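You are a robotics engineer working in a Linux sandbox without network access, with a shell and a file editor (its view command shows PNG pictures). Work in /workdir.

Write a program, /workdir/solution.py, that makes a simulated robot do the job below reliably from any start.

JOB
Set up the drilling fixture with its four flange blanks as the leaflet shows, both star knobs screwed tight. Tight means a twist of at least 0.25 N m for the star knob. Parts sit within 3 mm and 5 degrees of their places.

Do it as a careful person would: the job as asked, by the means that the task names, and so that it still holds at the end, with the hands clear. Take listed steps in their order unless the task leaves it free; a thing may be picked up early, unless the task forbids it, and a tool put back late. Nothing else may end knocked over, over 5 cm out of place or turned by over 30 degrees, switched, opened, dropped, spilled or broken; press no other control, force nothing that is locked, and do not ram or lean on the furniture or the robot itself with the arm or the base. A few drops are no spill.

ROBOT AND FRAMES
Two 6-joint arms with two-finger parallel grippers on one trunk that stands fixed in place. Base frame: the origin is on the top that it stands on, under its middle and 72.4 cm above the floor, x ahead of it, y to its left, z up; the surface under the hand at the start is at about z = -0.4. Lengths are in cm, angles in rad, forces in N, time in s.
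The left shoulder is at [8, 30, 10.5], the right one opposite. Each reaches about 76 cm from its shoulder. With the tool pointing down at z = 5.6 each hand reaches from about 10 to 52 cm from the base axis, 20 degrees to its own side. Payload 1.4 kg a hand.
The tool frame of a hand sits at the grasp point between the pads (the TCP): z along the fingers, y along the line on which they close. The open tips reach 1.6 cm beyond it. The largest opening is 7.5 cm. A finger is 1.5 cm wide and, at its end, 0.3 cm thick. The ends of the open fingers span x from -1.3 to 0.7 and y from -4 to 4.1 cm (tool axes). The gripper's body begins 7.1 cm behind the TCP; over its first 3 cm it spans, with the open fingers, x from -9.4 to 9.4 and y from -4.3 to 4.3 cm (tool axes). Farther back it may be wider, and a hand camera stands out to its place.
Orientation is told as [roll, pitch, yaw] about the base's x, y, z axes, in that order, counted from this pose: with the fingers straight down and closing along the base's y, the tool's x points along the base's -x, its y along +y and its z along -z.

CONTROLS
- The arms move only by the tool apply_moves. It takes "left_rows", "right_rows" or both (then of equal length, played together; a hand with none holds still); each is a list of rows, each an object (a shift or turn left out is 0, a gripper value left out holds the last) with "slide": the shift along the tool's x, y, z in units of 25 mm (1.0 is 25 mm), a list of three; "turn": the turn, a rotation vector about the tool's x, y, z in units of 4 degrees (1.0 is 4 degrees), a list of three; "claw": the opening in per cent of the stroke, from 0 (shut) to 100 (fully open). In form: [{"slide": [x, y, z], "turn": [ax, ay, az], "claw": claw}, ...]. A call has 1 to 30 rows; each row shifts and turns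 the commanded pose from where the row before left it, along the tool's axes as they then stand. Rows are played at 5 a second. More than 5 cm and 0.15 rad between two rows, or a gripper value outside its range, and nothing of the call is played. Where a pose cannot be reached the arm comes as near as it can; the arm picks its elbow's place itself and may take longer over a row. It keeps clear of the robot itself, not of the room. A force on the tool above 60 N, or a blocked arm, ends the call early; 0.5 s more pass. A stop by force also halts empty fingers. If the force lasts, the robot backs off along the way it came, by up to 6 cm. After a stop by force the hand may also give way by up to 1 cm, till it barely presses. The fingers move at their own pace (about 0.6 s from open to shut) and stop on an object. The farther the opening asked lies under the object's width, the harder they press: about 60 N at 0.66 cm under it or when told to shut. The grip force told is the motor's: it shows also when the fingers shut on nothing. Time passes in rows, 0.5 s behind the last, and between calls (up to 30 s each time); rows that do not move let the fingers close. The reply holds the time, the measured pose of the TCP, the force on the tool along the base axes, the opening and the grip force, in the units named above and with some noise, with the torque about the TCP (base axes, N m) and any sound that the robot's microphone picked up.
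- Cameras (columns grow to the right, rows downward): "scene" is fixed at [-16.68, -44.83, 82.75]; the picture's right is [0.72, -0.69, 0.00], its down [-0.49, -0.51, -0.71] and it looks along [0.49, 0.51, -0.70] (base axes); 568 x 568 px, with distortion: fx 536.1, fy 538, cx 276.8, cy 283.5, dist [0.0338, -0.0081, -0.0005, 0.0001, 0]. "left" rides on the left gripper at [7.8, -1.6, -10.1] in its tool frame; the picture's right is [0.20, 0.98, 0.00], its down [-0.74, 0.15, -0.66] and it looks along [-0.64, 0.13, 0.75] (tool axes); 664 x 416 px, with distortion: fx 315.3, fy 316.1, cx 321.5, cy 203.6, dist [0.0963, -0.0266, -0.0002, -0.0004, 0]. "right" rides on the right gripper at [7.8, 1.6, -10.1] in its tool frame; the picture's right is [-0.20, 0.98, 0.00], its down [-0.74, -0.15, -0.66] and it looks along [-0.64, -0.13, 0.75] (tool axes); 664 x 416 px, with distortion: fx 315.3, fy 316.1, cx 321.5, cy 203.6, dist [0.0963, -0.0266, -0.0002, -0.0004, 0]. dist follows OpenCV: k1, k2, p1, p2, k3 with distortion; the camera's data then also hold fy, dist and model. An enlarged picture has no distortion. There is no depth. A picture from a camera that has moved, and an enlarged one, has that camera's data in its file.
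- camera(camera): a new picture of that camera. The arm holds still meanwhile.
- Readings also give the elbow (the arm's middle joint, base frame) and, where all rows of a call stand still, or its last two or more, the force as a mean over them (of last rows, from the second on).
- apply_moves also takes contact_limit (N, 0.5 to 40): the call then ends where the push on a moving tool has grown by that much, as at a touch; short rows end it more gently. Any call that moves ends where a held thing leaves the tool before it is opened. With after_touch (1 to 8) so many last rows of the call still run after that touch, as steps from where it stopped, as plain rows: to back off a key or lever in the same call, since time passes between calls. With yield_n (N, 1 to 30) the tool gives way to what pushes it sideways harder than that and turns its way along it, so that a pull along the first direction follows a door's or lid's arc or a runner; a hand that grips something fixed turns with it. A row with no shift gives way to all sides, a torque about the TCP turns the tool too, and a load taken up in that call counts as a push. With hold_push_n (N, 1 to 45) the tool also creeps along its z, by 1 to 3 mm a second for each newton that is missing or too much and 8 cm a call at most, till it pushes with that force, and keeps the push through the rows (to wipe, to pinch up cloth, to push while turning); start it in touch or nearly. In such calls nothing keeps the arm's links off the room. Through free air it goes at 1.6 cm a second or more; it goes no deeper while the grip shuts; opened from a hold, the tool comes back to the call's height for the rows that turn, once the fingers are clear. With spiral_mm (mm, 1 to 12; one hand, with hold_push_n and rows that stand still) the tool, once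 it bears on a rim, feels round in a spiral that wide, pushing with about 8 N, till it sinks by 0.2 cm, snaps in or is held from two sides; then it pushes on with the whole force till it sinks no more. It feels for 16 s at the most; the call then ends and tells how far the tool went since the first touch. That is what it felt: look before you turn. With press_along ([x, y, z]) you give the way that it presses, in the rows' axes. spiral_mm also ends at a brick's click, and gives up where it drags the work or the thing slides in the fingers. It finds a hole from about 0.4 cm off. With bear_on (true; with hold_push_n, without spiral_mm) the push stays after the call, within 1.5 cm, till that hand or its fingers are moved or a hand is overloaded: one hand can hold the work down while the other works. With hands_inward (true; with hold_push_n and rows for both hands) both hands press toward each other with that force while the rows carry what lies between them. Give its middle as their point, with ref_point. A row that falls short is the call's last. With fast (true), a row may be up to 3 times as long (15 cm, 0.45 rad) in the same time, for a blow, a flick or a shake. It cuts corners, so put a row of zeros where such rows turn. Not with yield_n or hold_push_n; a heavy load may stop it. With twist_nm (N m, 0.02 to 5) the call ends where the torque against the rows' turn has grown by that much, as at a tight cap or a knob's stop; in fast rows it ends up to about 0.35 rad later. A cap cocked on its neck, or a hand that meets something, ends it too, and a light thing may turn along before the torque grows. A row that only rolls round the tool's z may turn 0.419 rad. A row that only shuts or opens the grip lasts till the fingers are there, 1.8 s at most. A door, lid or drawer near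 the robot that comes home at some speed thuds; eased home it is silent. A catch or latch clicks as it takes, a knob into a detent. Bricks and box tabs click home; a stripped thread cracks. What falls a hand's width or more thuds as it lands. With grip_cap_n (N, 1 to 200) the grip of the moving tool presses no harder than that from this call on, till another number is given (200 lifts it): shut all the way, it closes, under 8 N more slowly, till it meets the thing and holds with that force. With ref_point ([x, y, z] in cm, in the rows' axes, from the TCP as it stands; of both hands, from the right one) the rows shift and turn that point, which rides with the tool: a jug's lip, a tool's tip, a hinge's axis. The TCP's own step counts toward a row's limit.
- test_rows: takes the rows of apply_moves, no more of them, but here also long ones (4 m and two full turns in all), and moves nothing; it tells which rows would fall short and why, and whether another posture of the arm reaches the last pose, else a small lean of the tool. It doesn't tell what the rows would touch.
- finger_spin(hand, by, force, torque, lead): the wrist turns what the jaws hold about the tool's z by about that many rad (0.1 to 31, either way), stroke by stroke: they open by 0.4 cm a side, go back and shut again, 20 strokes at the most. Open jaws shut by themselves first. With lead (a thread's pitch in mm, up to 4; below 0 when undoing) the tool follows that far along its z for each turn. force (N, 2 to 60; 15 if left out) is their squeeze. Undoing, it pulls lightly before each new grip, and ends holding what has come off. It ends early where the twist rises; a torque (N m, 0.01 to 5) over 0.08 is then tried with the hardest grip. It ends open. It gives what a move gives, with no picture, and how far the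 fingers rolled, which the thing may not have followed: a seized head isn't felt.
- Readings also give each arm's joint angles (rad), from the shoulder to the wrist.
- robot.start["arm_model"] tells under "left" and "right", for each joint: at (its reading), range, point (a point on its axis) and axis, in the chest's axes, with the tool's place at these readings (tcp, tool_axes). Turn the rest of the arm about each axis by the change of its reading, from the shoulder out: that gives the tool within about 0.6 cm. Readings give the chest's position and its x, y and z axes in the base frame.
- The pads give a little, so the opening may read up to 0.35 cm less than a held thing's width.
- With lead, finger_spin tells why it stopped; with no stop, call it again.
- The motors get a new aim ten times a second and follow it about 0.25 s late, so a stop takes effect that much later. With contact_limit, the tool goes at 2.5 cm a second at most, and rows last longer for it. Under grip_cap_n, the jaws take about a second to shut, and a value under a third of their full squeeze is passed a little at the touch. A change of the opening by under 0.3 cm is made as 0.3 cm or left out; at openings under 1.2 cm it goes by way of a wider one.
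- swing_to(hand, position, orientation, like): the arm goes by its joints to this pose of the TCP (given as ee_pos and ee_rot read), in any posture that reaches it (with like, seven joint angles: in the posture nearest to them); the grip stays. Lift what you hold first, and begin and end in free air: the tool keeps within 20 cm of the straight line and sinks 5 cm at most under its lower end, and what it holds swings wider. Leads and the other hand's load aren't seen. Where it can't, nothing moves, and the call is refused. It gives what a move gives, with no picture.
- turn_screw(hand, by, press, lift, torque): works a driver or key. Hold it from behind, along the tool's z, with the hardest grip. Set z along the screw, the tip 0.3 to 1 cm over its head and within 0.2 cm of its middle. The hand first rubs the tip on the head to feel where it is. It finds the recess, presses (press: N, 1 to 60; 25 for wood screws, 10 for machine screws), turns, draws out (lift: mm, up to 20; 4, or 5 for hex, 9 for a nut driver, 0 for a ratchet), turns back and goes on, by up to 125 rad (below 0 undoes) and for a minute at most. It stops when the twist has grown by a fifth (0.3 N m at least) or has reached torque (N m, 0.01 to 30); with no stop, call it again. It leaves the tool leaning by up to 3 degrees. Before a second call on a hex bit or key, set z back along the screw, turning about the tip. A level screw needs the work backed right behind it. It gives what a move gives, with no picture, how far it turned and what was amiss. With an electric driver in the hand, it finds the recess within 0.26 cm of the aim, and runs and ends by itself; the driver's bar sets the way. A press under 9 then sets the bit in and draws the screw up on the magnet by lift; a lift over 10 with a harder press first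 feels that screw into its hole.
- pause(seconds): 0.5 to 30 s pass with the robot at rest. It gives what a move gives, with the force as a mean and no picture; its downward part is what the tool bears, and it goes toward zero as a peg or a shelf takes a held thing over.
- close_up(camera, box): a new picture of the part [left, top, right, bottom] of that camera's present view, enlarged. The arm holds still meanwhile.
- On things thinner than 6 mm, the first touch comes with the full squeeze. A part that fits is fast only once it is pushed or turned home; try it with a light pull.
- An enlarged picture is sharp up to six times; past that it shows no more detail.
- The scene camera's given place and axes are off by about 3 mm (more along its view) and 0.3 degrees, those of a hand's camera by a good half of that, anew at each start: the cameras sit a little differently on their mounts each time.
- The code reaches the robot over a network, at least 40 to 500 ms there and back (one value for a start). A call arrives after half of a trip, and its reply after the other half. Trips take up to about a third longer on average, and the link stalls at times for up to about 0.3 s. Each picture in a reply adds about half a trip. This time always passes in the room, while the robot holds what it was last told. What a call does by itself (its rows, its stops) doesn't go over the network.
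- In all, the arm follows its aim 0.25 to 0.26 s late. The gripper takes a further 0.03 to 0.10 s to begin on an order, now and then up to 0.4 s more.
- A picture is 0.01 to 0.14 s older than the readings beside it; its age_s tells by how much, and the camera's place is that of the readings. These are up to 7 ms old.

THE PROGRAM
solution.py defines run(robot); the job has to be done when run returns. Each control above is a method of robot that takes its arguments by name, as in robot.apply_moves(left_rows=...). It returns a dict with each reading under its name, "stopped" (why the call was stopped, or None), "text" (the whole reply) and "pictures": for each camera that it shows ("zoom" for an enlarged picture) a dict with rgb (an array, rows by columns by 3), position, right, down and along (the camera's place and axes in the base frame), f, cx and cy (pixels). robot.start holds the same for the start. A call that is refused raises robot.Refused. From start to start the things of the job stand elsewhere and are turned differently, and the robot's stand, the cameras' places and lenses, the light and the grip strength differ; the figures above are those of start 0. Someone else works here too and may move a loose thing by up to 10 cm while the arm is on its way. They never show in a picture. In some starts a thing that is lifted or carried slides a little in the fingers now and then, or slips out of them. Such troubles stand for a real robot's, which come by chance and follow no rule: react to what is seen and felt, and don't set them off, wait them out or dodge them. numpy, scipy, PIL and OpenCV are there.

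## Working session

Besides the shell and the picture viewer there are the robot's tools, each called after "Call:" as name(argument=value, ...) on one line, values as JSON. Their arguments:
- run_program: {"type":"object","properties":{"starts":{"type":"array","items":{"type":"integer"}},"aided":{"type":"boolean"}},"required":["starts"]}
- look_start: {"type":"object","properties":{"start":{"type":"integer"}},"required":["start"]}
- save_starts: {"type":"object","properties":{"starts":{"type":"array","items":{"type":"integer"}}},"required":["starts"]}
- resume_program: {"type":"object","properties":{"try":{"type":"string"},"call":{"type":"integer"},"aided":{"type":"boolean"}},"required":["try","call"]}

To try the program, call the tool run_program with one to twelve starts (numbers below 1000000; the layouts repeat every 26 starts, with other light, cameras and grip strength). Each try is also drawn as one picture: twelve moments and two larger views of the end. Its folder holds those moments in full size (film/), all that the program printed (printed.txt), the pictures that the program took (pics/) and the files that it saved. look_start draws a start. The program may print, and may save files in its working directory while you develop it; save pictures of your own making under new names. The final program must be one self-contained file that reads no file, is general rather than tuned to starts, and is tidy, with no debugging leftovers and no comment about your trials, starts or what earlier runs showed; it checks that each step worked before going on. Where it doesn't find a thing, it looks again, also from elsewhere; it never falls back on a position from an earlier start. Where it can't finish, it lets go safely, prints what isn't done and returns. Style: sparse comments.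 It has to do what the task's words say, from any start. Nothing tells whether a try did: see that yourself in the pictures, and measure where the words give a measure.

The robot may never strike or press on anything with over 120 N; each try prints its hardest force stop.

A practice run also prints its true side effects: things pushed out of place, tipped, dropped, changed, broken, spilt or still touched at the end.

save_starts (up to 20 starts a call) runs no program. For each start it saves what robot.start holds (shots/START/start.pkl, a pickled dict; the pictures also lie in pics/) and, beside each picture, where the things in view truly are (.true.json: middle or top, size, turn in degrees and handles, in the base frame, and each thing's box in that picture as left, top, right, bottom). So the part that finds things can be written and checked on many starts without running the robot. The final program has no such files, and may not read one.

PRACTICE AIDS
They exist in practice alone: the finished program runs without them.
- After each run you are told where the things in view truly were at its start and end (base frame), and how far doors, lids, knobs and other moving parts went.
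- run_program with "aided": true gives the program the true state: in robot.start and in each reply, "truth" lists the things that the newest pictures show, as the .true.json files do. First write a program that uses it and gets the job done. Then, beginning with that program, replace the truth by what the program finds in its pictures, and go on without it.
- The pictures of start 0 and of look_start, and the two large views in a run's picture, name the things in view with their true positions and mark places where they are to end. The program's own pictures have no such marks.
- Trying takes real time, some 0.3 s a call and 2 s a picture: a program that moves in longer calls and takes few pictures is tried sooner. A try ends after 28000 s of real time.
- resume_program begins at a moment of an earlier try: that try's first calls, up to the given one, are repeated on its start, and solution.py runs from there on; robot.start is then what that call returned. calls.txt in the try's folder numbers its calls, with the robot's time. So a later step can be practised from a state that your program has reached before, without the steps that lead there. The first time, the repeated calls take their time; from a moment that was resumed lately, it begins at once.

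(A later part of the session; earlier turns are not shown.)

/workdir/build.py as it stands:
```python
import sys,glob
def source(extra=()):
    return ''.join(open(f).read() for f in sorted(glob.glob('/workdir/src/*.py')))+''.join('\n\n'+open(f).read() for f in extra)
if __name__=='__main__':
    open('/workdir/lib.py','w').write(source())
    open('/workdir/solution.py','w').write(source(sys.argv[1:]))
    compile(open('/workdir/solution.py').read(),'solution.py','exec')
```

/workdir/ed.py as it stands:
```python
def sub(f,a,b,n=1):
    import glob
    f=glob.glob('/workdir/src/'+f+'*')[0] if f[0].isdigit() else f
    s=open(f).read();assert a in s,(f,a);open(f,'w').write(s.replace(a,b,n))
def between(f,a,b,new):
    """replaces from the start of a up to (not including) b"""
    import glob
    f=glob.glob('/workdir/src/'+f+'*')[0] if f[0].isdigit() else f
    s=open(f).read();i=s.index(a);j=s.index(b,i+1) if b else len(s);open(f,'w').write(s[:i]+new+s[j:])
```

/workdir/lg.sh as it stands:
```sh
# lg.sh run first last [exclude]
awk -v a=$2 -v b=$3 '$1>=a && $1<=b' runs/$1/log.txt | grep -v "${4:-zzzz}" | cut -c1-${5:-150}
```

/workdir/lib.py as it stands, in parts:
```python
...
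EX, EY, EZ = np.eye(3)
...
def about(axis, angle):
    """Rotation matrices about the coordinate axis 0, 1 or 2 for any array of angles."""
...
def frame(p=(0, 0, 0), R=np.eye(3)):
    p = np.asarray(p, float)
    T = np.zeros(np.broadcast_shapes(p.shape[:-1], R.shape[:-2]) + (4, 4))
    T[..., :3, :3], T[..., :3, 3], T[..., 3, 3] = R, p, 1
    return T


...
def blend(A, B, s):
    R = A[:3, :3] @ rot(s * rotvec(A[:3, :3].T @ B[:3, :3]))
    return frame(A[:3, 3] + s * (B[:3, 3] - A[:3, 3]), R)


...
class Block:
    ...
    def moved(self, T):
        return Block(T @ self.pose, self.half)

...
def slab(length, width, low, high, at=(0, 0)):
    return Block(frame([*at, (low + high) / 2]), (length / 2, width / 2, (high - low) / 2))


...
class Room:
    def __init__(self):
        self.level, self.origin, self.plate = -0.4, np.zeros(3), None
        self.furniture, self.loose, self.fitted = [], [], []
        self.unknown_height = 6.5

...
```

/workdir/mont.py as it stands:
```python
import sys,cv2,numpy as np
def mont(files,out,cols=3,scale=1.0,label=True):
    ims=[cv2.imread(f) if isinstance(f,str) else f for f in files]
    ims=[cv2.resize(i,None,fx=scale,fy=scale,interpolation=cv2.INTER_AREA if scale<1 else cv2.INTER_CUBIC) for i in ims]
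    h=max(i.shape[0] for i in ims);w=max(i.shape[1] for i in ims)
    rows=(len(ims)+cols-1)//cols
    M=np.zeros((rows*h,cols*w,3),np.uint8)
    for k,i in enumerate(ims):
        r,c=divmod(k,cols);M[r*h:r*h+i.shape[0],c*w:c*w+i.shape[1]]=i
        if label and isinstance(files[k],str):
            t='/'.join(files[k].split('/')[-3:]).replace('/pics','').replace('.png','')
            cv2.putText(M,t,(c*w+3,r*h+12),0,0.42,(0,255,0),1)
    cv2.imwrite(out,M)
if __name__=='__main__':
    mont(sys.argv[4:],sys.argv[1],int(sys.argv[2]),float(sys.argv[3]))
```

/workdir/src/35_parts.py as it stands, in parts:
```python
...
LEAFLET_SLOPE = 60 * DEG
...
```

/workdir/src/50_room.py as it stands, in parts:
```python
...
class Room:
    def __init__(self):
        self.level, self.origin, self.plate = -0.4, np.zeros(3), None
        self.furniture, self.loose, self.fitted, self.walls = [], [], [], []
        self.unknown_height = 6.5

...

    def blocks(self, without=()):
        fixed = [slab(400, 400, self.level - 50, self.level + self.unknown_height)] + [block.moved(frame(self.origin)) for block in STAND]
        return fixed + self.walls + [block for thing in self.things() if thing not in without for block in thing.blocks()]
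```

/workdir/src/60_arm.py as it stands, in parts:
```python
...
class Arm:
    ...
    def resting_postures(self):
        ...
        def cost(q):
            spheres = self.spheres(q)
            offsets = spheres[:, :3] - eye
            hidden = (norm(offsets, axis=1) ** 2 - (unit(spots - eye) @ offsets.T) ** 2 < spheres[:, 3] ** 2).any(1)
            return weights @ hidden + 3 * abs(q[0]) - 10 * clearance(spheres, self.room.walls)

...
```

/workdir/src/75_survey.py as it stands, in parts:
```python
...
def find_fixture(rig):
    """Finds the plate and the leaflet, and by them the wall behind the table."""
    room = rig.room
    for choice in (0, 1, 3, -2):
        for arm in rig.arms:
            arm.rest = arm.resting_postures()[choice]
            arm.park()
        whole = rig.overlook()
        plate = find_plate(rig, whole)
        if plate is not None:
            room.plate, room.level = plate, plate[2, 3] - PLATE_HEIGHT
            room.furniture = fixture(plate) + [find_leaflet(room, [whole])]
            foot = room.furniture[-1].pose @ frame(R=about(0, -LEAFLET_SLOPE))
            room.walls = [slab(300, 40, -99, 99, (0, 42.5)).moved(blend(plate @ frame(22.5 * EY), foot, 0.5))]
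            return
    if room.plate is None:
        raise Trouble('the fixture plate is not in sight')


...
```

```bash
cd /workdir && cat src/80_plan.py src/85_handle.py
```

```text
# ---------------------------------------------------------------- planning

# Width between the fingers, lowest height on the part that they may reach, greatest lean, price, roll.
GRIPS = {'pin': [(3.1, 1.55, 180, 0, 0), (1.54, 2.5, 30, 8, 0)],
         'ball': [(2.2, 1.6, 180, 0, 0), (1.77, 3.55, 90, 4, 0), (1.19, 0.05, 180, 8, 0)],
         'puck': [(2.6, 2.2, 180, 0, 0)], 'spring': [(1.8, 1.5, 110, 0, 0)],
         'flange': [(3.2, 1.15, 45, 0, 0), (5.2, 0.15, 180, 4, 0)],
         'clamp': [(2.6, 0.7, 45, 0, 0), (2.6, 1.25, 30, 4, 0), (1.3, 1.2, 30, 4, 90), (2.6, 0.9, 30, 4, 180)],
         'washer': [(2.5, 0.1, 110, 0, 0)], 'knob': [(3.85, 1.05, 180, 0, 0)]}
LAYING_TILTS = {'pin': (0, 51, 128), 'ball': (0, 96), 'puck': (0, 90), 'spring': (0, 90), 'flange': (0, 55, 132),
                'clamp': (0, 50, 112), 'washer': (0, 50), 'knob': (0, 48, 90)}
TIP_CORNERS = np.array([(0.57, 0, 1.6), (-0.57, 0, 1.6)])
NEVER, RELAY_PRICE = 1e4, 10


def spun(pose, count):
    return pose @ frame(R=about(2, 2 * PI * np.arange(count) / count))


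def upright(pose):
    return frame(pose[:3, 3], turn_onto(pose[:3, 2], EZ) @ pose[:3, :3])


@functools.lru_cache(None)
def holds(kind, awkward=False):
    """The ways to hold a part: its poses in the tool's frame, the widths to be spanned and the prices.

    Awkward holds, canted or off the middle, serve where a part is too near or too far for the others.
    """
    found = []
    cants = np.arange(-0.5, 0.51, 0.125) if awkward else [0]
    offsets = (-4.5, -2.5, 0, 2.5, 4.5) if awkward and kind == 'clamp' else [0]
    for (width, floor, most, price, roll), lean, cant, offset in itertools.product(
            GRIPS[kind], np.arange(-172.5, 181, 7.5), cants, offsets):
        if abs(lean) <= most + 8 * awkward:
            R = about(1, PI + lean * DEG)
            pad = np.array([0.2 * np.sin(lean * DEG) - 0.15, 0, 1.15])
            pivot = pad + (0.55 - max(0.4, ((pad - TIP_CORNERS) @ R[:, 2]).max())) * R[:, 2]
            rolled = frame(1.25 * EZ, about(0, roll * DEG)) @ frame(-1.25 * EZ)
            pose = frame(pivot, R @ about(0, cant)) @ frame([offset, 0, -floor - 0.55]) @ rolled
            found.append((pose, max(width, 2.2), price + min(abs(lean - 4) / 28, 1.8) ** 2 + 25 * abs(cant) ** 0.7 + 1.5 * abs(offset)))
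    return tuple(np.array(column) for column in zip(*found))


class Site:
    """A pose in which a part lies or is to lie; the hand comes down on it from 'rise' above."""
    care = 0

    def __init__(self, kind, pose, thing=None):
        self.kind, self.pose, self.thing = kind, pose, thing
        self.rise = apply(pose, SOLIDS[kind].hull)[:, 2].max() - self.centre()[2] + 2.0

    def centre(self):
        return apply(self.pose, SOLIDS[self.kind].middle)

    def poses(self):
        """The poses that are as good as this one by the part's symmetry."""
        if self.kind == 'clamp' or self.kind == 'knob' and self.thing:
            return spun(self.pose, 2 if self.kind == 'clamp' else 8)
        axis = self.pose[:3, 2]
        level = unit(np.cross(EZ, axis) + 1e-6 * np.cross(axis, EX))
        return spun(frame(self.pose[:3, 3], np.array([np.cross(level, axis), level, axis]).T), 24)


def way_out(tools):
    """The steepest direction in which open fingers can leave what lies between them."""
    return unit(EZ - tools[..., :3, 1] * tools[..., 2:3, 1])


def crowding(spheres, blocks):
    """For each set of spheres, a price for how near it comes to the blocks."""
    low, high = spheres[..., :3].min((0, 1)), spheres[..., :3].max((0, 1))
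    price = np.zeros(len(spheres))
    for block in blocks:
        centre, extent = block.pose[:3, 3], abs(block.pose[:3, :3]) @ block.half[[0, -2, -1]]
        if (centre + extent + 4 > low).all() and (centre - extent - 4 < high).all():
            near = (abs(spheres[..., :3] - centre) < extent + spheres[..., 3:] + 1.2).all(-1)
            gaps = np.full(near.shape, 1.2)
            gaps[near] = block.distance(spheres[near][:, :3]) - spheres[near][:, 3]
            gap = np.minimum(gaps.min(1), 1.2)
            price += 1.5 * (1.2 - gap) ** 2 + 150 * np.maximum(-gap, 0) + NEVER * (gap < -0.4)
    return price


def wary_hand(opening):
    """The hand with a margin that grows away from the fingertips."""
    spheres = hand_beads(opening)
    spheres[:, 3] += 0.045 * norm(spheres[:, [0, 2]] - [0, 1.6], axis=1)
    return spheres


def price_approach(arm, tools, widths, rise, blocks):
    """For each tool pose, the price of coming straight down onto it."""
    path = shifted(tools[:, None], np.array([0, 0.3, 0.6, 1])[:, None] * rise * way_out(tools)[:, None])
    joints, room = arm.solve(path)
    room = (room + [0, 0.005, 0.01, 0.02]).min(1)
    price = (np.maximum(0.25 - room, 0) / 0.11) ** 2 + 600 * np.maximum(0.06 - room, 0) + NEVER * (room < 0.015)
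    price += 0.15 * (joints[:, 0, 4:] ** 2).sum(1)
    sight = beads(*np.outer([0.25, 0.8], arm.calibration.mount[:3, 3] - EZ) + EZ, 0.7, 6)
    for width in set(widths):
        some = np.flatnonzero((price < NEVER) & (widths == width))
        if len(some):
            price[some] += crowding(placed(path[some], wary_hand(width + 1.0)).reshape(len(some), -1, 4), blocks)
            some = some[price[some] < NEVER]
        if len(some):
            price[some] += np.minimum(crowding(placed(path[some], sight).reshape(len(some), -1, 4), blocks), 2.5)
            gap = arm.body_clearance(joints[some][:, [0, 2, 3]], hand_beads(width + 1.0), blocks).min(1)
            price[some] += 3 * np.maximum(2.3 - gap, 0) ** 3 + NEVER * (gap < 0.1)
    for failed in arm.failures:
        price += 10 * np.exp(-(norm(tools[:, :3, 3] - failed[:3, 3], axis=1) / 3) ** 2 -
                             norm(tools[:, :3, :3] - failed[:3, :3], axis=(1, 2)) ** 2 / 0.4)
    return price


def price_site(arm, site, hold_poses, widths):
    """For each way to hold the part, the least price of the site and the tool pose that has it."""
    tools = site.poses()[None] @ inverse(hold_poses)[:, None]
    prices = np.full(tools.shape[:2], NEVER)
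    sensible = (tools[..., 2, 2] < -0.33) & ((abs(tools[..., 2, 1]) < 0.73) | (site.kind == 'clamp'))
    blocks = arm.room.blocks(without=[site.thing])
    prices[sensible] = price_approach(arm, tools[sensible], np.broadcast_to(widths[:, None], prices.shape)[sensible],
                                      site.rise, blocks) + 20 * tools[sensible][:, 2, 1] ** 2
    prices += site.care * np.maximum(tools[..., 2, 2] + 0.8, 0)
    return prices.min(1), tools[np.arange(len(tools)), prices.argmin(1)]


def cheapest(*moves):
    return min(moves, key=lambda move: move.price)


class Planner:
    """Finds the cheapest ways to carry parts between sites in the room as it is now."""

    def __init__(self, rig, awkward=False):
        self.rig, self.room, self.awkward = rig, rig.room, awkward
        self.priced = functools.lru_cache(None)(lambda arm, site: price_site(arm, site, *holds(site.kind, awkward)[:2]))

    def carry(self, source, target):
        poses, widths, prices = holds(source.kind, self.awkward)
        best = SimpleNamespace(price=NEVER)
        for arm in self.rig.arms:
            taking, tools = self.priced(arm, source)
            some = np.argsort(prices + taking)[:min(50, (taking < 100).sum())]
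            if len(some):
                total = (prices + taking)[some] + price_site(arm, target, poses[some], widths[some])[0]
                k = some[total.argmin()]
                if total.min() < best.price:
                    best = SimpleNamespace(price=total.min(), arm=arm, source=source, target=target,
                                           hold=poses[k], width=widths[k], tool=tools[k], awkward=self.awkward)
        return best

    def free_sites(self, kind, tilts, count):
        """Poses on the bare table between the arms' bases and the furniture."""
        room, rng, solid = self.room, self.rig.random, SOLIDS[kind]
        corners = np.array([arm.true.base for arm in self.rig.arms] + [*apply(room.plate, [(-32, 4, 0), (32, 4, 0)])])
        spots = rng.dirichlet([0.8] * 4, 20 * count) @ corners * [1, 1, 0] + (room.level + 0.5) * EZ
        gaps = clearance(np.c_[spots, np.full(len(spots), solid.reach)][:, None], room.blocks()[1:], 5.0)
        reach = cdist(spots[:, :2], corners[:2, :2])
        merits = gaps + rng.uniform(0, 3, len(gaps)) - 0.4 * np.maximum(18 - reach.min(1), 0)
        merits -= (np.arange(len(gaps)) % 3 > 0) * 0.3 * np.maximum(reach.max(1) - 46, 0)
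        sites = []
        for spot_, tilt in zip(spots[np.argsort(-merits)[:count]], itertools.cycle(tilts)):
            R = about(2, rng.uniform(0, 2 * PI)) @ about(0, tilt * DEG)
            height = 1.0 * (kind == 'clamp' and tilt > 90) - (solid.hull @ R[2]).min()
            sites.append(Site(kind, frame(spot_ - R @ solid.middle * [1, 1, 0] + height * EZ, R)))
        return sites

    def relay(self, source, seats, then):
        """The move to a place on the table from which the part is easier to fit."""
        tilt = angle_between(source.pose[:3, 2], EZ) / DEG
        tilts = [t for t in LAYING_TILTS[source.kind] if tilt - 105 < t < tilt + 20 or t == 51]
        best = SimpleNamespace(price=NEVER)
        for site in self.free_sites(source.kind, tilts, 24 * len(tilts)):
            move = self.carry(source, site)
            if move.price < best.price - 2:
                onward = min(then.carry(seat, site).price for seat in seats)
                hope = 60 - 20 * site.pose[2, 2] + 0.2 * norm(site.centre() - seats[0].centre())
                move.price += min(onward, hope) + 4 * (site.kind == 'pin' and site.pose[2, 2] > 0.9)
                best = cheapest(best, move)
        best.price += RELAY_PRICE
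        return best


# ---------------------------------------------------------------- handling the parts

GRIP_FORCE = 30
STAND_OFF = 0.6


class Seat(Site):
    """A part's place on the fixture. It slides there by 'depth' from where it engages, the last 'slack' by itself."""
    care = 45

    def __init__(self, plate, kind, at, height, depth, slack):
        super().__init__(kind, plate @ frame([*at, height], about(2, PI / 2)))
        self.depth, self.slack, self.rise = depth, slack, depth + 1.5

    def holds(self, thing):
        off = difference(self.pose, resting(thing) if self.kind in ('washer', 'spring') else thing.pose)
        return (thing.kind == self.kind and norm(off[:2]) < 0.3 and abs(off[2]) < 0.25 + self.slack / 2 and
                abs(thing.pose[2, 2]) > 0.99)


def nearest(poses, to):
    return poses[np.einsum('kij,ij->k', poses[:, :3, :3], to[:3, :3]).argmax()]


def resting(thing):
    """The part's pose, freed of a tilt that is only the fit's scatter."""
    pose = thing.pose
    if thing.kind in ('washer', 'spring') and pose[2, 2] < -0.3:
        pose = thing.flipped().pose
    return swayed(thing.solid, pose, np.r_[0, 0, 0, rotvec(turn_onto(pose[:3, 2], EZ))]) if pose[2, 2] > 0.955 else pose


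def site_of(room, thing):
    pose = resting(thing)
    site = Site(thing.kind, shifted(pose, max(room.level - apply(pose, thing.solid.hull)[:, 2].min(), 0) * EZ), thing)
    x, y, z = apply(inverse(room.plate), pose[:3, 3])
    if cdist([(x, y)], STUDS).min() < 0.7:
        site.rise = max(site.rise, STUD_HEIGHT + 1.2 - z)
    return site


def spot(survey, arm, thing):
    """Looks at a loose part from close by and brings its pose up to date."""
    room, centre = arm.room, thing.centre()
    view = arm.look(centre, thing.solid.reach + 3.5)
    view = unexplained(room, view) if room.over_plate(centre) else room.bare(view)
    near = view.facing(centre, 1.5 * thing.solid.reach, 24)
    found = refit(near, thing, room.near(thing))
    if found.score < 0.7:
        found = max(found, identify(room, view, centre, [thing.kind], 2.2) or found, key=lambda t: t.merit * (1 + 0.1 * (t is found)))
    if thing.kind == 'pin':
        found = max(found, refit(near, found.flipped(), room.near(thing)), key=lambda t: t.merit)
    if found.score < 0.42 or found.shown < 0.25 or not room.has_room_for(found):
        survey.refute(thing)
        survey.note(arm.look())
        raise Trouble('the %s is not where it was' % thing.kind)
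    moved = norm(found.centre() - centre) + 5 * angle_between(resting(found)[:3, 2], resting(thing)[:3, 2])
    thing.pose, thing.eye, thing.quality, thing.weight = found.pose, found.eye, found.quality, max(thing.weight, 0.6)
    return moved


def approach(survey, move):
    """Takes the open hand to above the part; returns whether the move still suits what it sees there."""
    arm, thing = move.arm, move.source.thing
    blocks = arm.room.blocks(without=[thing])
    opening = min((min(move.width + extra, arm.STROKE) for extra in (1.0, 1.4, 2.0)),
                  key=lambda o: crowding(placed(move.tool[None], wary_hand(o)), blocks)[0] - o -
                  9 * min(arm.body_clearance(arm.joints_for(move.tool), hand_beads(o), []), 2.5))
    arm.rig.use(arm)
    arm.travel(arm.joints_for(shifted(move.tool, move.source.rise * way_out(move.tool))), opening)
    moved = spot(survey, arm, thing)
    tool = nearest(site_of(arm.room, thing).poses() @ inverse(move.hold), move.tool)
    before, now = price_approach(arm, np.array([move.tool, tool]), np.full(2, move.width), move.source.rise, blocks)
    suits = moved < 3 and (now < before + 12 or moved < 0.7 + 0.4 * thing.surprises)
    thing.surprises = 0 if suits else thing.surprises + 1
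    return suits


def pick(survey, move):
    arm, thing, out, opening = move.arm, move.source.thing, way_out(move.tool), move.arm.opening

    def aim():
        return nearest(Site(thing.kind, resting(thing), thing).poses() @ inverse(move.hold), move.tool)

    tool = aim()
    try:
        arm.glide([shifted(tool, 0.9 * move.source.rise * out), shifted(tool, 0.9 * out)])
        if spot(survey, arm, thing) > 1.3:
            raise Trouble('the %s has moved' % thing.kind)
        tool = aim()
        arm.settle(tool, 0.2 if move.awkward else 0.12)
        arm.grip(0, grip_cap_n=GRIP_FORCE)
        if not any(-0.55 < arm.opening - grip[0] < 0.35 + 0.8 * move.awkward for grip in GRIPS[thing.kind]):
            arm.grip(opening)
            raise Trouble('the fingers missed the %s' % thing.kind)
        arm.held = Thing(thing.kind, inverse(arm.pose()) @ tool @ move.hold)
        arm.held.pose[1, 3], arm.held.width, arm.held.score = move.hold[1, 3], arm.opening, 0.6
        survey.last_taken = thing.kind
        survey.forget(thing)
    finally:
        arm.glide([shifted(tool, move.source.rise * out)], free=False)
    measure_held(arm)


def line_of_sight(arm):
    return unit(arm.held.centre() - arm.calibration.mount[:3, 3])


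def measure_held(arm):
    """Finds out how the part sits between the fingers; returns how far it has slid."""
    held = arm.held
    if not arm.holds_on():
        raise Trouble('the %s has slipped out' % held.kind)
    view = arm.look(apply(arm.pose(), held.centre()), 1.3 * held.solid.reach + 1.3)
    view.pose = arm.calibration.mount
    near = view.facing(held.centre(), held.solid.reach + 1.3, 40)
    covers = [Thing(t.kind, inverse(arm.pose()) @ t.pose, t.solid) for t in arm.room.furniture if t.kind == 'stud']
    square = swayed(held.solid, held.pose, np.r_[0, 0, 0, rotvec(turn_onto(held.pose[:3, 2], held.pose[:3, 2] * [1, 0, 1]))])
    likely = [held.pose] + [square] * (abs(held.pose[1, 2]) > 0.08).item()
    if held.kind == 'knob':
        likely += [held.pose @ frame(R=about(2, turn)) for turn in (-0.26, 0.26)]
    others = [frame([x, 0, 1.2 + z], about(1, turn)) @ shifted(square, -1.2 * EZ)
              for x, z, turn in itertools.product((0, -0.4, 0.4), (0, 0.4, -0.4, 0.8), (0, -0.25, 0.25))]
    sigma = (0.3, 0.05, 0.3, 0.03, 0.12, 0.05)
    fits = [refit(near, held, covers, sigma, 0.07, 1.0)]
    for starts in (likely, others):
        fits += [refit(near, Thing(held.kind, pose), covers, sigma, 0.25, 1.0) for pose in starts]
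        best = max(fits, key=lambda found: found.score + 0.02 * (found in fits[:2]))
        if best.score > max(0.75 * held.score, 0.38):
            break
    if best.score < 0.3:
        raise Trouble('the %s does not show between the fingers' % held.kind)
    step, sight = best.centre() - held.centre(), line_of_sight(arm)
    turn = angle_between(best.pose[:3, 2], held.pose[:3, 2])
    scatter = 0.5 * (step @ sight) * sight * (norm(np.cross(step, sight)) < 0.07)
    held.pose, held.score = shifted(best.pose, -scatter), best.score
    return norm(step) + 4 * turn


def bring(arm, site, check=True):
    """Carries the held part to above a site; returns the tool's pose for setting it down there."""
    for _ in range(3):
        (price,), (tool,) = price_site(arm, site, arm.held.pose[None], np.array([arm.opening]))
        if price >= NEVER:
            raise Trouble('the %s cannot be set down as it is held' % site.kind)
        arm.travel(arm.joints_for(shifted(tool, site.rise * EZ)))
        if not check or measure_held(arm) < 0.4:
            break
    return nearest(site.poses() @ inverse(arm.held.pose), tool)


def let_go(arm, rise):
    thing = Thing(arm.held.kind, arm.pose() @ arm.held.pose)
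    arm.grip(min(arm.held.width + 1.2, arm.STROKE))
    arm.held = None
    arm.glide([shifted(arm.pose(), rise * way_out(arm.pose()))], free=False)
    return thing


def put_down(survey, arm, site, check=True):
    tool = bring(arm, site, check)
    arm.glide([shifted(tool, 0.7 * EZ)], free=False)
    arm.glide([shifted(tool, -0.2 * EZ)], step=0.2, free=False)
    thing = let_go(arm, site.rise)
    thing.quality, thing.eye = survey.SETTLED / 2, arm.pose()[:3, 3]
    survey.add(thing)
    spot(survey, arm, thing)


def misfit(arm, seat, above):
    """Shift and turn, in the base's axes, from the held part to a pose above its seat."""
    part = arm.pose() @ arm.held.pose
    R = nearest(seat.poses(), part)[:3, :3] if seat.kind == 'clamp' else upright(part)[:3, :3]
    return np.r_[seat.pose[:3, 3] + above * EZ - part[:3, 3], rotvec(R @ part[:3, :3].T)]


def tool_over(arm, seat, above):
    part, off = arm.pose() @ arm.held.pose, misfit(arm, seat, above)
    return frame(part[:3, 3] + off[:3], rot(off[3:]) @ part[:3, :3]) @ inverse(arm.held.pose)


def line_up(arm, seat):
    """Sets the joints so that lowering the shoulder alone takes the part into its seat's mouth."""
    mouth = {'washer': 0.035, 'knob': 0.04, 'clamp': 0.045}.get(seat.kind, 0.06)
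    allowed = np.array([mouth, mouth, 1, 0.02, 0.02, 0.02 if seat.kind == 'clamp' else 1])
    for attempt in range(12):
        off = misfit(arm, seat, seat.depth)
        J = arm.jacobian((arm.pose() @ arm.held.pose)[:3, 3])
        swept = (np.eye(6) - np.outer(J[:, 1] / J[2, 1], np.eye(6)[2])) / (allowed * (1 + attempt / 8))[:, None]
        if norm(swept @ off) < 1.2 and off[2] < -0.1:
            return
        step = fewest_joints(swept @ J, swept @ off,
                             ([5], [3, 5], [4, 5], [3, 4, 5], [0, 3, 4, 5], [2, 3, 4, 5], [0, 2, 3, 4, 5]))
        gap = J[2] @ step - off[2]
        if not 0.25 < gap < 1.0:
            step[1] = (STAND_OFF - gap) / J[2, 1]
        arm.move([arm.q + step])
        arm.sight_plate(arm.look(), learn=False)


def lower_shoulder(arm, by):
    tip = (arm.pose() @ arm.held.pose)[:3, 3]
    step = -by / arm.jacobian(tip)[2, 1] * np.eye(6)[1]
    arm.play(arm.led(np.linspace(arm.q, arm.q + step, 3 + int(abs(by) / 0.25))[1:]))


def engage(arm, seat):
    """Brings the held part into the mouth of its seat, feeling along the way in which the camera is least sure."""
    if not arm.sight_plate(arm.look()):
        raise Trouble('the plate does not show')
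    for farther in (0, 0.12, -0.15, 0.32, -0.35, 0, 0.55, -0.55):
        arm.glide([tool_over(arm, seat, seat.depth + STAND_OFF)])
        arm.sight_plate(arm.look(), learn=False)
        measure_held(arm)
        seen, arm.held.pose = arm.held.pose, shifted(arm.held.pose, farther * line_of_sight(arm))
        line_up(arm, seat)
        for push in (0.5, 0.9):
            lower_shoulder(arm, push + max(farther, 0) - misfit(arm, seat, seat.depth)[2])
            if misfit(arm, seat, seat.depth)[2] > 0.3 + 0.7 * max(farther, 0):
                return
        arm.held.pose = seen
        arm.glide([shifted(arm.pose(), 0.9 * EZ)], free=False)
    raise Trouble('the %s does not find its seat' % seat.kind)


def push_home(arm, seat):
    """Slides the engaged part down, rocking it where it sticks."""
    track = tool_over(arm, seat, 0)

    def tool_at(height):
        return shifted(track, (seat.pose[2, 3] + height - (track @ arm.held.pose)[2, 3]) * EZ)

    if seat.depth > 1.5:
        arm.glide([tool_at(1.0)], step=0.4, free=False)
    for push, rocking in ((0.1, 0), (0.6, 0), (0.8, 0.03), (1.4, 0.06)):
        if rocking:
            goal = tool_at(-misfit(arm, seat, 0)[2] - push)
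            ways = [rocking * about(2, a)[0] for a in np.arange(0, 4 * PI, 1.0)]
            arm.glide([frame(goal[:3, 3] + 4 * way, rot(way) @ goal[:3, :3]) for way in ways], step=0.3, free=False)
        arm.glide([tool_at(seat.slack - push)], step=0.2, free=False)
        arm.sight_plate(arm.look(), learn=False)
        measure_held(arm)
        off = misfit(arm, seat, 0)
        if norm(off[:2]) > 0.9:
            break
        if -off[2] < 0.12 + 1.5 * seat.slack + min(push, 0.8) / 3:
            return
        if seat.kind == 'clamp':
            track = tool_over(arm, seat, 0)
    raise Trouble('the %s does not go home' % seat.kind)


def inspect(arm, thing):
    """What the hand camera shows of a part on the fixture."""
    arm.sight_plate(arm.look(), learn=False, extra=[thing])
    near = arm.look(thing.centre(), thing.solid.reach + 1.5).facing(thing.centre(), thing.solid.reach + 1, 30)
    starts = [thing.pose]
    if thing.kind == 'knob':
        starts = [thing.pose @ frame(z * EZ, about(2, turn)) for z in (0, 0.4, -0.4) for turn in (0, -0.26, 0.26)]
    return max((refit(near, Thing(thing.kind, pose), arm.room.near(thing), (0.1, 0.1, 0.3, 0.03, 0.03, 0.15), 0.25)
                for pose in starts), key=lambda found: found.score)


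def fit(survey, arm, seat):
    tool = bring(arm, seat)
    try:
        engage(arm, seat)
        push_home(arm, seat)
    except Trouble:
        if arm.holds_on():
            arm.failures.append(tool)
            arm.glide([shifted(arm.pose(), max(tool[2, 3] + seat.rise - arm.pose()[2, 3], 0) * EZ)], free=False)
            raise
    least = 0.3 if arm.holds_on() else 0.55
    let_go(arm, max(seat.rise, 3))
    found = inspect(arm, Thing(seat.kind, seat.pose))
    if found.score < least or not seat.holds(found):
        survey.doubt(seat.centre(), 8)
        if found.score > 0.55:
            survey.add(found)
        survey.note(arm.look())
        raise Trouble('the %s does not sit right' % seat.kind)
    arm.room.fitted.append(Thing(seat.kind, seat.pose))
```

```bash
cd /workdir && python - <<'E'
from ed import *
sub('50',"self.furniture, self.loose, self.fitted, self.walls = [], [], [], []","self.furniture, self.loose, self.fitted = [], [], []")
sub('50',"fixed + self.walls +","fixed + self.walls() +")
sub('50',"    def blocks(self, without=()):",'''    def walls(self):
        """The wall behind the table, which runs about as the plate and the leaflet do."""
        feet = [thing.pose @ frame(R=about(0, -LEAFLET_SLOPE)) for thing in self.furniture if thing.kind == 'leaflet']
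        return [slab(300, 40, -99, 99, (0, 42.5)).moved(blend(self.plate @ frame(22.5 * EY), foot, 0.5)) for foot in feet]

    def blocks(self, without=()):''')
sub('60',"self.room.walls)","self.room.walls())",2)
sub('75',"""            foot = room.furniture[-1].pose @ frame(R=about(0, -LEAFLET_SLOPE))
            room.walls = [slab(300, 40, -99, 99, (0, 42.5)).moved(blend(plate @ frame(22.5 * EY), foot, 0.5))]
""","")
E
grep -n "walls" src/*.py; ./lg.sh 029_start39 640 720; cat t_m.py
```

```text
src/50_room.py:80:    def walls(self):
src/50_room.py:87:        return fixed + self.walls() + [block for thing in self.things() if thing not in without for block in thing.blocks()]
src/60_arm.py:208:            return weights @ hidden + 3 * abs(q[0]) - 10 * clearance(spheres, self.room.walls())
src/60_arm.py:210:        bends = [self.FOLDED[1:4]] + [(-0.3, 1.85, 1.3), (0.3, 1.25, 1.3)] * len(self.room.walls())
640 1247s     plate 0.72 157 corr 0. -2. 0.4; off -0.1 -0.7 36.8 -0.5 0.5 -0. ;
641 1247s   held 0.75 0.57 change -0.3 -0. -0.1 0. -1. 0. ; vs plan -1.8 0.3 -0.5; open 2.6
641 1247s   SEATED clamp -0.3 -0.5 -1. 0.2 1.3 0. ; F [5.2, -2.6, 3.7]
644 1252s     plate 0.75 178 corr -0.5 -0.8 0.3;
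645 1252s   DONE clamp 0.81 0.73 -0.2 0.5 0.2 -0.5 0.3 0. ;
645 1252s PICK washer left 43.3 44.9 0. ; lean 7 w 2.5 price 2.9 -> -7. 0. 4.9;
646 1257s   travel left lag 8. -12. 52. -42. 7. 11.;
647 1257s   spot washer 0.66 0.98 moved -0.33 0.54 -0.1 ; tilt 0 low -0.08
649 1259s   spot washer 0.69 1.00 moved -0.07 -0.09 0.12; tilt 2 low 0.02
657 1272s   settle -2.5 -0.3 1. -0.2 4.2 -0. ;
660 1275s   held 0.65 0.72 change -2.9 0.2 -1.1 -1.1 0.7 0.2; vs plan 2.5 0.2 0.2; open 2.37
661 1279s   travel left lag -12. -27. 72. -30. 17. 14.;
662 1279s   held 0.63 0.72 change 0.1 -0. -0.1 -0.1 0. 0. ; vs plan 2.6 0.2 0.1; open 2.37
663 1279s     plate 0.77 184 corr -1.1 -0.5 -1.1; off -10.4 4.3 -20.6 1.1 0.6 -0. ;
665 1282s     plate 0.76 159 corr 0.3 1.1 0.6; off -3.4 -0.5 -8.2 0.4 0.1 -0. ;
666 1282s   held 0.62 0.72 change 0.1 -0.1 -0.1 0.3 -0.2 -0.1; vs plan 2.6 0.1 -0. ; open 2.37
668 1284s     plate 0.75 161 corr 0.3 -0.1 -0. ; off -3.3 -0.5 -8.7 0.7 0.8 0. ;
670 1286s     plate 0.74 158 corr -0.3 -2.2 -0.2; off -0.8 0.5 -10.7 0.7 0.3 0. ;
672 1288s     plate 0.75 156 corr -0.2 0.2 -0.1; off -2.5 1.3 -7.9 0.7 0.8 -0. ;
674 1290s     plate 0.73 169 corr 0.3 0.1 0.3; off -1.2 0.4 -13.6 0.6 0.5 0. ;
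676 1292s     plate 0.76 159 corr 0. -0.5 -0.3; off -2.2 0.8 -9.4 0.7 0.9 -0. ;
678 1294s     plate 0.75 171 corr 0. 0.3 -0.1; off -1.8 1.1 -15.6 0.8 0.9 0. ;
680 1296s     plate 0.75 160 corr -0.1 -0.3 0.1; off -2. 0.9 -9.8 0.8 0.9 -0. ;
682 1298s     plate 0.73 167 corr 0.6 0.5 0.2; off -1.1 -0.2 -12.3 0.8 0.8 -0. ;
684 1300s     plate 0.76 151 corr -0.4 0.3 0.3; off -1.6 -0.4 -4.4 -0.2 -1.2 0. ;
686 1302s     plate 0.74 163 corr 0.1 0. -0.2; off -0.8 2.5 -10. 1.3 -0. -0. ;
688 1305s     plate 0.74 147 corr -0.4 0.1 -0.1; off -1. -0.8 -4.7 0.1 -1.6 -0. ;
690 1307s     plate 0.73 157 corr 0.2 -0.7 0.3; off -1.5 0.8 -8.7 1.1 -0.1 0. ;
691 1310s   lowered 1.37 -4.8 2.5 0.2 0.2 -1.9 -0. ; F [-5.5, 2.8, 0.9]
692 1312s   lowered 0.88 -6.8 3.5 0.4 -0. -2.4 0. ; F [-3.6, 1.0, 1.6]
695 1316s     plate 0.74 164 corr 0.3 1.6 -0.4; off -4.2 -1.3 -12.2 0.6 0.6 -0. ;
696 1316s   held 0.65 0.72 change 0.1 -0. -0.1 0.1 0.3 -0. ; vs plan 2.7 0.1 -0.1; open 2.37
698 1318s     plate 0.75 156 corr -0.3 0.2 0.3; off -3.2 -0.5 -8.1 0.3 0.9 -0. ;
700 1320s     plate 0.73 161 corr 0.3 -1.4 -0.2; off -1.1 0.3 -11.8 0.4 0.7 0. ;
702 1322s     plate 0.74 147 corr -0.2 -0.5 -0.1; off -1.4 0.9 -6.4 0.5 0.7 -0. ;
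704 1324s     plate 0.74 158 corr -0.1 0.4 0.4; off -1.4 0.4 -10.3 0.3 0.6 0. ;
706 1326s     plate 0.74 155 corr -0.1 0.1 -0.4; off 0.4 -0.2 -4.7 -0.4 -0.9 -0. ;
708 1328s     plate 0.73 153 corr 0.3 -0.3 0.3; off -1. 0.8 -8.9 0.4 0.6 -0. ;
710 1330s     plate 0.73 153 corr 0.2 0.2 -0.1; off -0.1 -0.2 -10.4 0.2 0.3 -0. ;
711 1334s   lowered 1.66 -2.5 0.3 1. -0.8 -1.6 0. ; F [-3.6, 2.8, 1.2]
712 1336s   lowered 0.92 -2.8 0.6 1.1 -1.1 -2.4 0. ; F [-5.1, 1.7, 2.8]
715 1339s     plate 0.73 161 corr -0.1 1.3 -0.1; off -3.8 1.1 -9.5 0.2 0.3 -0. ;
716 1339s   held 0.62 0.71 change 0.1 -0. -0.1 0.1 0. -0. ; vs plan 2.8 0.1 -0.3; open 2.37
718 1342s     plate 0.73 159 corr 0.1 -1.8 -0. ; off -2.4 1.4 -8.5 0.8 0.9 0. ;
720 1344s     plate 0.74 157 corr 0.1 0.3 0.1; off -2. -0.9 -10.2 0.6 0.7 0. ;
from dev import *
r,a0,b0=sys.argv[1],int(sys.argv[2]),int(sys.argv[3])
M=pickle.load(open(f'runs/{r}/moves.pkl','rb'));rig,s=offline(f'runs/{r}/state.pkl')
k=lambda x:' '.join('%4.0f'%(1000*v) for v in x)
for m in M:
    if a0<=m['n']<=b0:
        a=rig.arms[m['arm']=='right'];w=m['want'][-1] if m['want'] is not None else m['q1']
        print(m['n'],'want',k(w-m['q0']),'|miss',k(m['q1']-w),'|lag',k(m['cmd'][-1]-m['q1']),'|mm',(10*(a.true.tool(m['q1'])-a.true.tool(w))[:3,3]).round(1))
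```

```bash
cd /workdir && python build.py >/dev/null; python t_m.py 029_start39 660 712; cat > t_lag.py <<'E'
from dev import *
for r in sorted(glob.glob('runs/02[7-9]*/moves.pkl')+glob.glob('runs/03*/moves.pkl')):
    if len(sys.argv)>1 and not r[5:].startswith(sys.argv[1]): continue
    M=pickle.load(open(r,'rb'));out=[r[5:-10]]
    for arm in('left','right'):
        m=[x for x in M if x['arm']==arm and x['want'] is not None]
        if len(m)<40: continue
        lag=np.array([x['cmd'][-1]-x['q1'] for x in m]);miss=np.array([x['want'][-1]-x['q1'] for x in m])
        out+=[arm[0],len(m),(1000*np.percentile(abs(lag),90,axis=0)).round().astype(int),(1000*np.percentile(abs(miss),80,axis=0)).round().astype(int)]
    print(*out)
E
python t_lag.py
```

```text
660 want -839 -146  -91  302  -23 -201 |miss   11   29  -62   16  -14   -7 |lag  -12  -27   72  -30   17   14 |mm [10.  -3.   4.3]
663 want   -8  -34  111  -60   12    9 |miss    5    8  -24   12   -5   -3 |lag  -19  -61   59  -42   25   27 |mm [ 2.8 -0.3  2.9]
666 want  -11  -24   44  -30   11    0 |miss    7   13  -30   16   -5   -2 |lag  -22  -65   65  -47   27   18 |mm [3.5 0.3 2.8]
668 want    0    0    0    6    3   58 |miss    5    4  -12    9   -2   -6 |lag   -7  -29   21   -7   25   31 |mm [1.4 1.4 1.5]
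670 want    0    0   33  -29    7   24 |miss   -1   -1  -21    9    0    0 |lag   -1  -25   56  -39   24   26 |mm [ 2.3 -1.4  5.2]
672 want    0    0    0   10    0   -1 |miss    1    1  -25   20   -2   -5 |lag   -2  -27   34  -19    8    2 |mm [ 0.8 -0.3  5.6]
674 want    0    0   41  -34    2   13 |miss    1   -2  -21    9    1    0 |lag   -3  -23   57  -39   24   26 |mm [ 2.6 -0.7  5.6]
676 want    0    0    0    8    0    6 |miss    0    2  -27   19   -2    1 |lag   -2  -28   36  -18    8   25 |mm [ 1.  -1.   5.8]
678 want    0    0   43  -32    3    8 |miss    1   -2  -19    8   -1   -1 |lag   -3  -24   54  -38   25   27 |mm [ 2.3 -0.7  4.9]
680 want    0    0    0    7    0    0 |miss    2    1  -12    9   -3   -2 |lag   -3  -27   22   -8    9   19 |mm [ 0.6 -0.2  2.6]
682 want    0   18    0    2    0   14 |miss    2   24  -27   22    1    1 |lag   -3  -21   37  -21    4   25 |mm [ 1.2  0.2 -1.3]
684 want    0  -36   45  -37   -1   19 |miss    2    5  -24   14  -15   -1 |lag   -4  -59   59  -44    2   27 |mm [ 1.2 -2.4  4. ]
686 want    0   12    0    7    0  -42 |miss   -0   16  -16   17    3  -18 |lag   -2  -14   26  -16    3    7 |mm [ 0.4  1.1 -1.4]
688 want    0  -34   43  -39    1   27 |miss    1    4  -20    9    0    0 |lag   -3  -58   55  -39   18   26 |mm [ 2.2 -0.6  3.1]
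690 want   -0   54  -41   23   -0   -1 |miss    0    0    0    0    0    0 |lag   -2  -12   50  -37    6    9 |mm [0. 0. 0.]
691 want    0   22  -31   20    0    0 |miss    0    0    0    0    0    0 |lag   -2    6   41  -34    5    8 |mm [0. 0. 0.]
692 want    1   29  -96   55   -0   -1 |miss    0    0    0    0    0    0 |lag   -3  -23   39  -16    5   10 |mm [0. 0. 0.]
693 want   -9 -105  181 -104   18    8 |miss    4    2  -27   13   -1   -1 |lag  -19  -55   62  -43   26   27 |mm [ 3.3 -0.1  5.7]
696 want  -10  -25   58  -39    4    1 |miss    4    8  -22   11    2    0 |lag  -18  -61   57  -41   23   26 |mm [2.9 0.4 2.4]
698 want    0    0    0    8    0   42 |miss    5    3  -17   13   -2    0 |lag   -7  -29   27  -11    7   26 |mm [1.5 0.9 3.2]
700 want    0    0   33  -27    1    7 |miss    0   -1  -11    3    1    2 |lag   -2  -25   46  -34   18   24 |mm [ 1.7 -0.5  2.7]
702 want    0    0    0    6    0   -5 |miss   -0    0  -17   14   -2   -9 |lag   -2  -26   27  -12    7    1 |mm [ 0.6 -0.3  4.1]
704 want    0   13    0    4    0    6 |miss   -0   13  -10   12    0    1 |lag   -1  -10   20  -11    5   24 |mm [-0.6  0.2 -1.5]
706 want    0  -31   37  -37    0    1 |miss    0    5  -21   13   -0    4 |lag   -2  -58   56  -43   10   21 |mm [ 1.5 -0.8  3.3]
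708 want    0    0    0    4    0   -5 |miss   -0    3   -9   10    0   -6 |lag   -1  -28   18   -9    5   -0 |mm [-0.3  0.3  1.3]
710 want    1   50  -25   13    1    2 |miss    0    0    0    0    0    0 |lag   -3    0   34  -27    4    8 |mm [0. 0. 0.]
711 want   -0   21  -30   26   -1    0 |miss    0    0    0    0    0    0 |lag   -2    7   39  -40    6   10 |mm [0. 0. 0.]
712 want    0   21  -86   53   -0   -0 |miss    0    0    0    0    0    0 |lag   -2  -16   30  -15    6   10 |mm [0. 0. 0.]
027_start1 l 62 [ 9 35 25 17 19 15] [ 4  7 10  6  6  7] r 192 [10 37 23 25 15 16] [4 7 9 8 5 6]
027_start11 l 42 [ 9 38 29 25 18 16] [ 4  9 15  9  5  5] r 235 [ 8 31 24 31 19 17] [ 4  8 11 11  5  6]
027_start12 l 60 [ 8 32 23 19 17 17] [ 5  7 10  7  4  6] r 212 [10 32 20 24 19 19] [4 7 7 8 5 5]
027_start13 l 68 [11 29 24 22 23 14] [ 5  7 15 10  9  6]
027_start16 l 409 [15 26 27 24 22 18] [5 6 7 6 5 6]
027_start22 l 57 [10 50 28 33 15 16] [2 7 9 8 3 4] r 182 [ 8 29 21 20 18 15] [3 6 6 7 4 5]
027_start3 l 90 [ 7 35 23 26 28 17] [5 8 9 9 9 6] r 165 [ 7 35 20 22 16 16] [4 7 7 8 6 5]
027_start6 l 43 [ 8 41 28 28 21 16] [ 3  7 12  8  5  3] r 210 [ 9 34 21 21 19 19] [ 4  6 10  8  5  6]
028_start0
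028_start10
028_start13
028_start18
028_start20
028_start21
028_start39
028_start4
028_start7
029_start0 l 254 [ 9 33 23 34 27 14] [ 3  7  6 11  7  5] r 92 [10 34 23 21 21 13] [4 8 8 9 8 4]
029_start10 l 55 [ 7 29 20 21 23 15] [4 5 6 7 8 6] r 166 [ 8 33 20 20 17 15] [4 7 8 7 4 6]
029_start18 l 97 [ 7 29 31 20 18 14] [5 5 9 7 4 4] r 465 [ 9 28 29 21 19 19] [5 5 7 7 4 6]
029_start20 l 53 [ 9 28 21 19 17 16] [5 5 5 5 4 4] r 195 [10 29 27 25 19 20] [5 6 7 9 5 6]
029_start21 l 359 [13 29 26 28 18 20] [4 5 7 8 5 6] r 182 [11 29 24 23 19 16] [5 7 8 7 6 5]
029_start39 l 521 [22 50 48 41 30 29] [ 7 10 14 12  5  7] r 57 [12 44 27 22 22 20] [ 5 10 13  9  6  8]
029_start4 l 138 [12 28 22 22 17 18] [4 7 7 7 5 7] r 50 [10 32 24 18 15 19] [ 4  6 10  8  3  6]
029_start7 l 65 [10 35 26 23 17 16] [6 6 9 7 4 4] r 152 [ 8 29 22 22 19 16] [ 5  5 10  9  5  6]
```

```bash
cd /workdir && cat > t_lag2.py <<'E'
from dev import *
r,arm=sys.argv[1:3]
M=[m for m in pickle.load(open(f'runs/{r}/moves.pkl','rb')) if m['arm']==arm]
for i in range(0,len(M),int(sys.argv[3])):
    m=M[i:i+int(sys.argv[3])];lag=np.array([x['cmd'][-1]-x['q1'] for x in m])
    print(m[0]['n'],(1000*np.percentile(lag,10,axis=0)).round().astype(int),(1000*np.percentile(lag,90,axis=0)).round().astype(int))
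E
python t_lag2.py 029_start39 left 24; grep -n -E "TEXT|STOP" runs/029_start39/log.txt | cut -c1-200 | head -20; grep swing_to runs/029_start39/calls.txt | cut -c1-60
```

```text
1 [ -6 -28 -20 -22 -17  -9] [ 4 17 18 22 16  8]
93 [ -4 -38 -18 -17 -16 -16] [ 8 11 20 16  0  6]
171 [ -8 -20 -16 -33 -12 -12] [ 6 28 17 13 14  9]
205 [-12 -18 -20 -27 -18  -7] [ 6 21 18 11 12 12]
241 [-13 -20 -22 -44  -9  -9] [ 3 28 18 17 18 14]
282 [ -8 -35 -13 -35 -13 -10] [ 3 16 12 13  8  3]
323 [-14 -31 -18 -21   2  -5] [-3 23 19 18 17 13]
367 [-12 -32 -19 -22 -13  -8] [-4 21 20 17  5 15]
415 [-10 -19 -17 -49  -7 -10] [ 3 50 12 12 46 12]
514 [-26 -49   0 -38  13   6] [-5 -1 27 -6 45 30]
561 [-22 -66  -9 -37   2   6] [-5 33 49  3 35 30]
619 [-16 -64  16 -55 -17 -11] [12  0 58 -8 26 27]
658 [-19 -61  23 -43   3   3] [ -1 -13  61 -11  25  27]
706 [-16 -62  18 -43   4   6] [-2  1 60 -9 26 30]
750 [-19 -54  15 -39   2   8] [-1  8 45 -9 24 28]
792 [-19 -55  15 -42  -2   5] [-4 -5 55 -6 25 30]
838 [-25 -25   4 -40   3  11] [-4 31 40 -8 31 28]
872 [-18 -50  13 -47  -2   3] [ -3  20  54 -11  25  27]
915 [-22 -49  13 -43   0   8] [-3 -8 53 -8 26 28]
962 [-22 -38  10 -36  -1   3] [-2 13 42 -4 28 27]
1006 [-21 -51  12 -36  -2   0] [-1 14 43 -3 24 29]
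1048 [-20 -38   5 -40  -5   4] [ -2  29  40 -11  22  27]
1084 [-17 -54  10 -44  -5   2] [ -2  -4  55 -12  21  26]
1130 [-21 -41  11 -42   9   3] [ -3   3  46 -12  31  32]
1174 [-24 -21  11 -39   5   5] [ -5  18  35 -16  33  29]
1218 [-25 -29  10 -37   3   8] [ -8 -15  30  -8  33  32]
1264 [-25 -32   9 -35   2   8] [-6 19 27 -9 33 33]
1308 [-24 -43  10 -40 -17 -11] [14 -1 48 -3 29 26]
1350 [-23 -40  13 -40  -5   6] [ -3  -9  43 -11  24  30]
1396 [ -8 -24 -15 -25 -14  -7] [ 3 28 33  5 16 16]
1445 [ -4 -17 -20 -25  -2 -13] [ 2 20  5 18 14  6]
1489 [ -6  -5 -22  -2 -23 -27] [ 7 28 -1 16 19 12]
1518 [ -6 -10 -19  -2 -26 -20] [ 6 30 -2 11 19 11]
1544 [ -3  -2 -19  -6 -23 -45] [ 7 21  1 12 16  9]
1570 [ -7 -32 -24 -24 -20 -36] [ 5 18 19 21 19 16]
113:141 330s STOP stopped in row 10 (right hand): the arm was blocked (forearm on something outside); the commanded pose is now the measured one
114:141 330s TEXT the right forearm leant on something, up to 64 N
117:142 332s TEXT the right forearm leant on something, up to 9 N
118:143 337s STOP stopped in row 6 (right hand): the arm was blocked (forearm on something outside); the commanded pose is now the measured one
119:143 337s TEXT the right forearm leant on something, up to 67 N
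122:144 339s TEXT the right forearm leant on something, up to 8 N
123:145 347s TEXT the right forearm leant on something, up to 10 N
861:1399 2168s TEXT left hand out of reach, approached as far as the arm can: row 1 (row 1: joint 4 at its end (1 is at the shoulder); short by 1.0 cm and 0.017 rad)
876:1421 2201s STOP stopped in row 7 (right hand): the arm was blocked (forearm on something outside); the commanded pose is now the measured one
877:1421 2201s TEXT the right forearm leant on something, up to 16 N
880:1423 2208s STOP stopped in row 6 (right hand): the arm was blocked (forearm on something outside); the commanded pose is now the measured one
881:1423 2208s TEXT the right forearm leant on something, up to 73 N
884:1424 2209s TEXT the right forearm leant on something, up to 26 N
885:1425 2212s TEXT the right forearm leant on something, up to 6 N
927:1493 2314s STOP stopped in row 5 (left hand): the torque grew by the amount asked; the commanded pose is now the measured one
959:1571 2539s STOP stopped in row 13 (left hand): the torque grew by the amount asked; the commanded pose is now the measured one
1002:1662 2817s STOP stopped in row 4 (right hand): the torque grew by the amount asked; the commanded pose is now the measured one
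1022:1687 2859s TEXT the right forearm leant on something, up to 32 N
1 0.9 s swing_to
3 5.0 s swing_to
142 332.4 s swing_to
144 339.3 s swing_to
171 393.5 s swing_to
1419 2189.6 s swing_to
1422 2202.5 s swing_to
1424 2209.2 s swing_to
1426 2212.7 s swing_to
1496 2319.1 s swing_to
1574 2543.9 s swing_to
1596 2579.3 s swing_to
1665 2821.2 s swing_to
```

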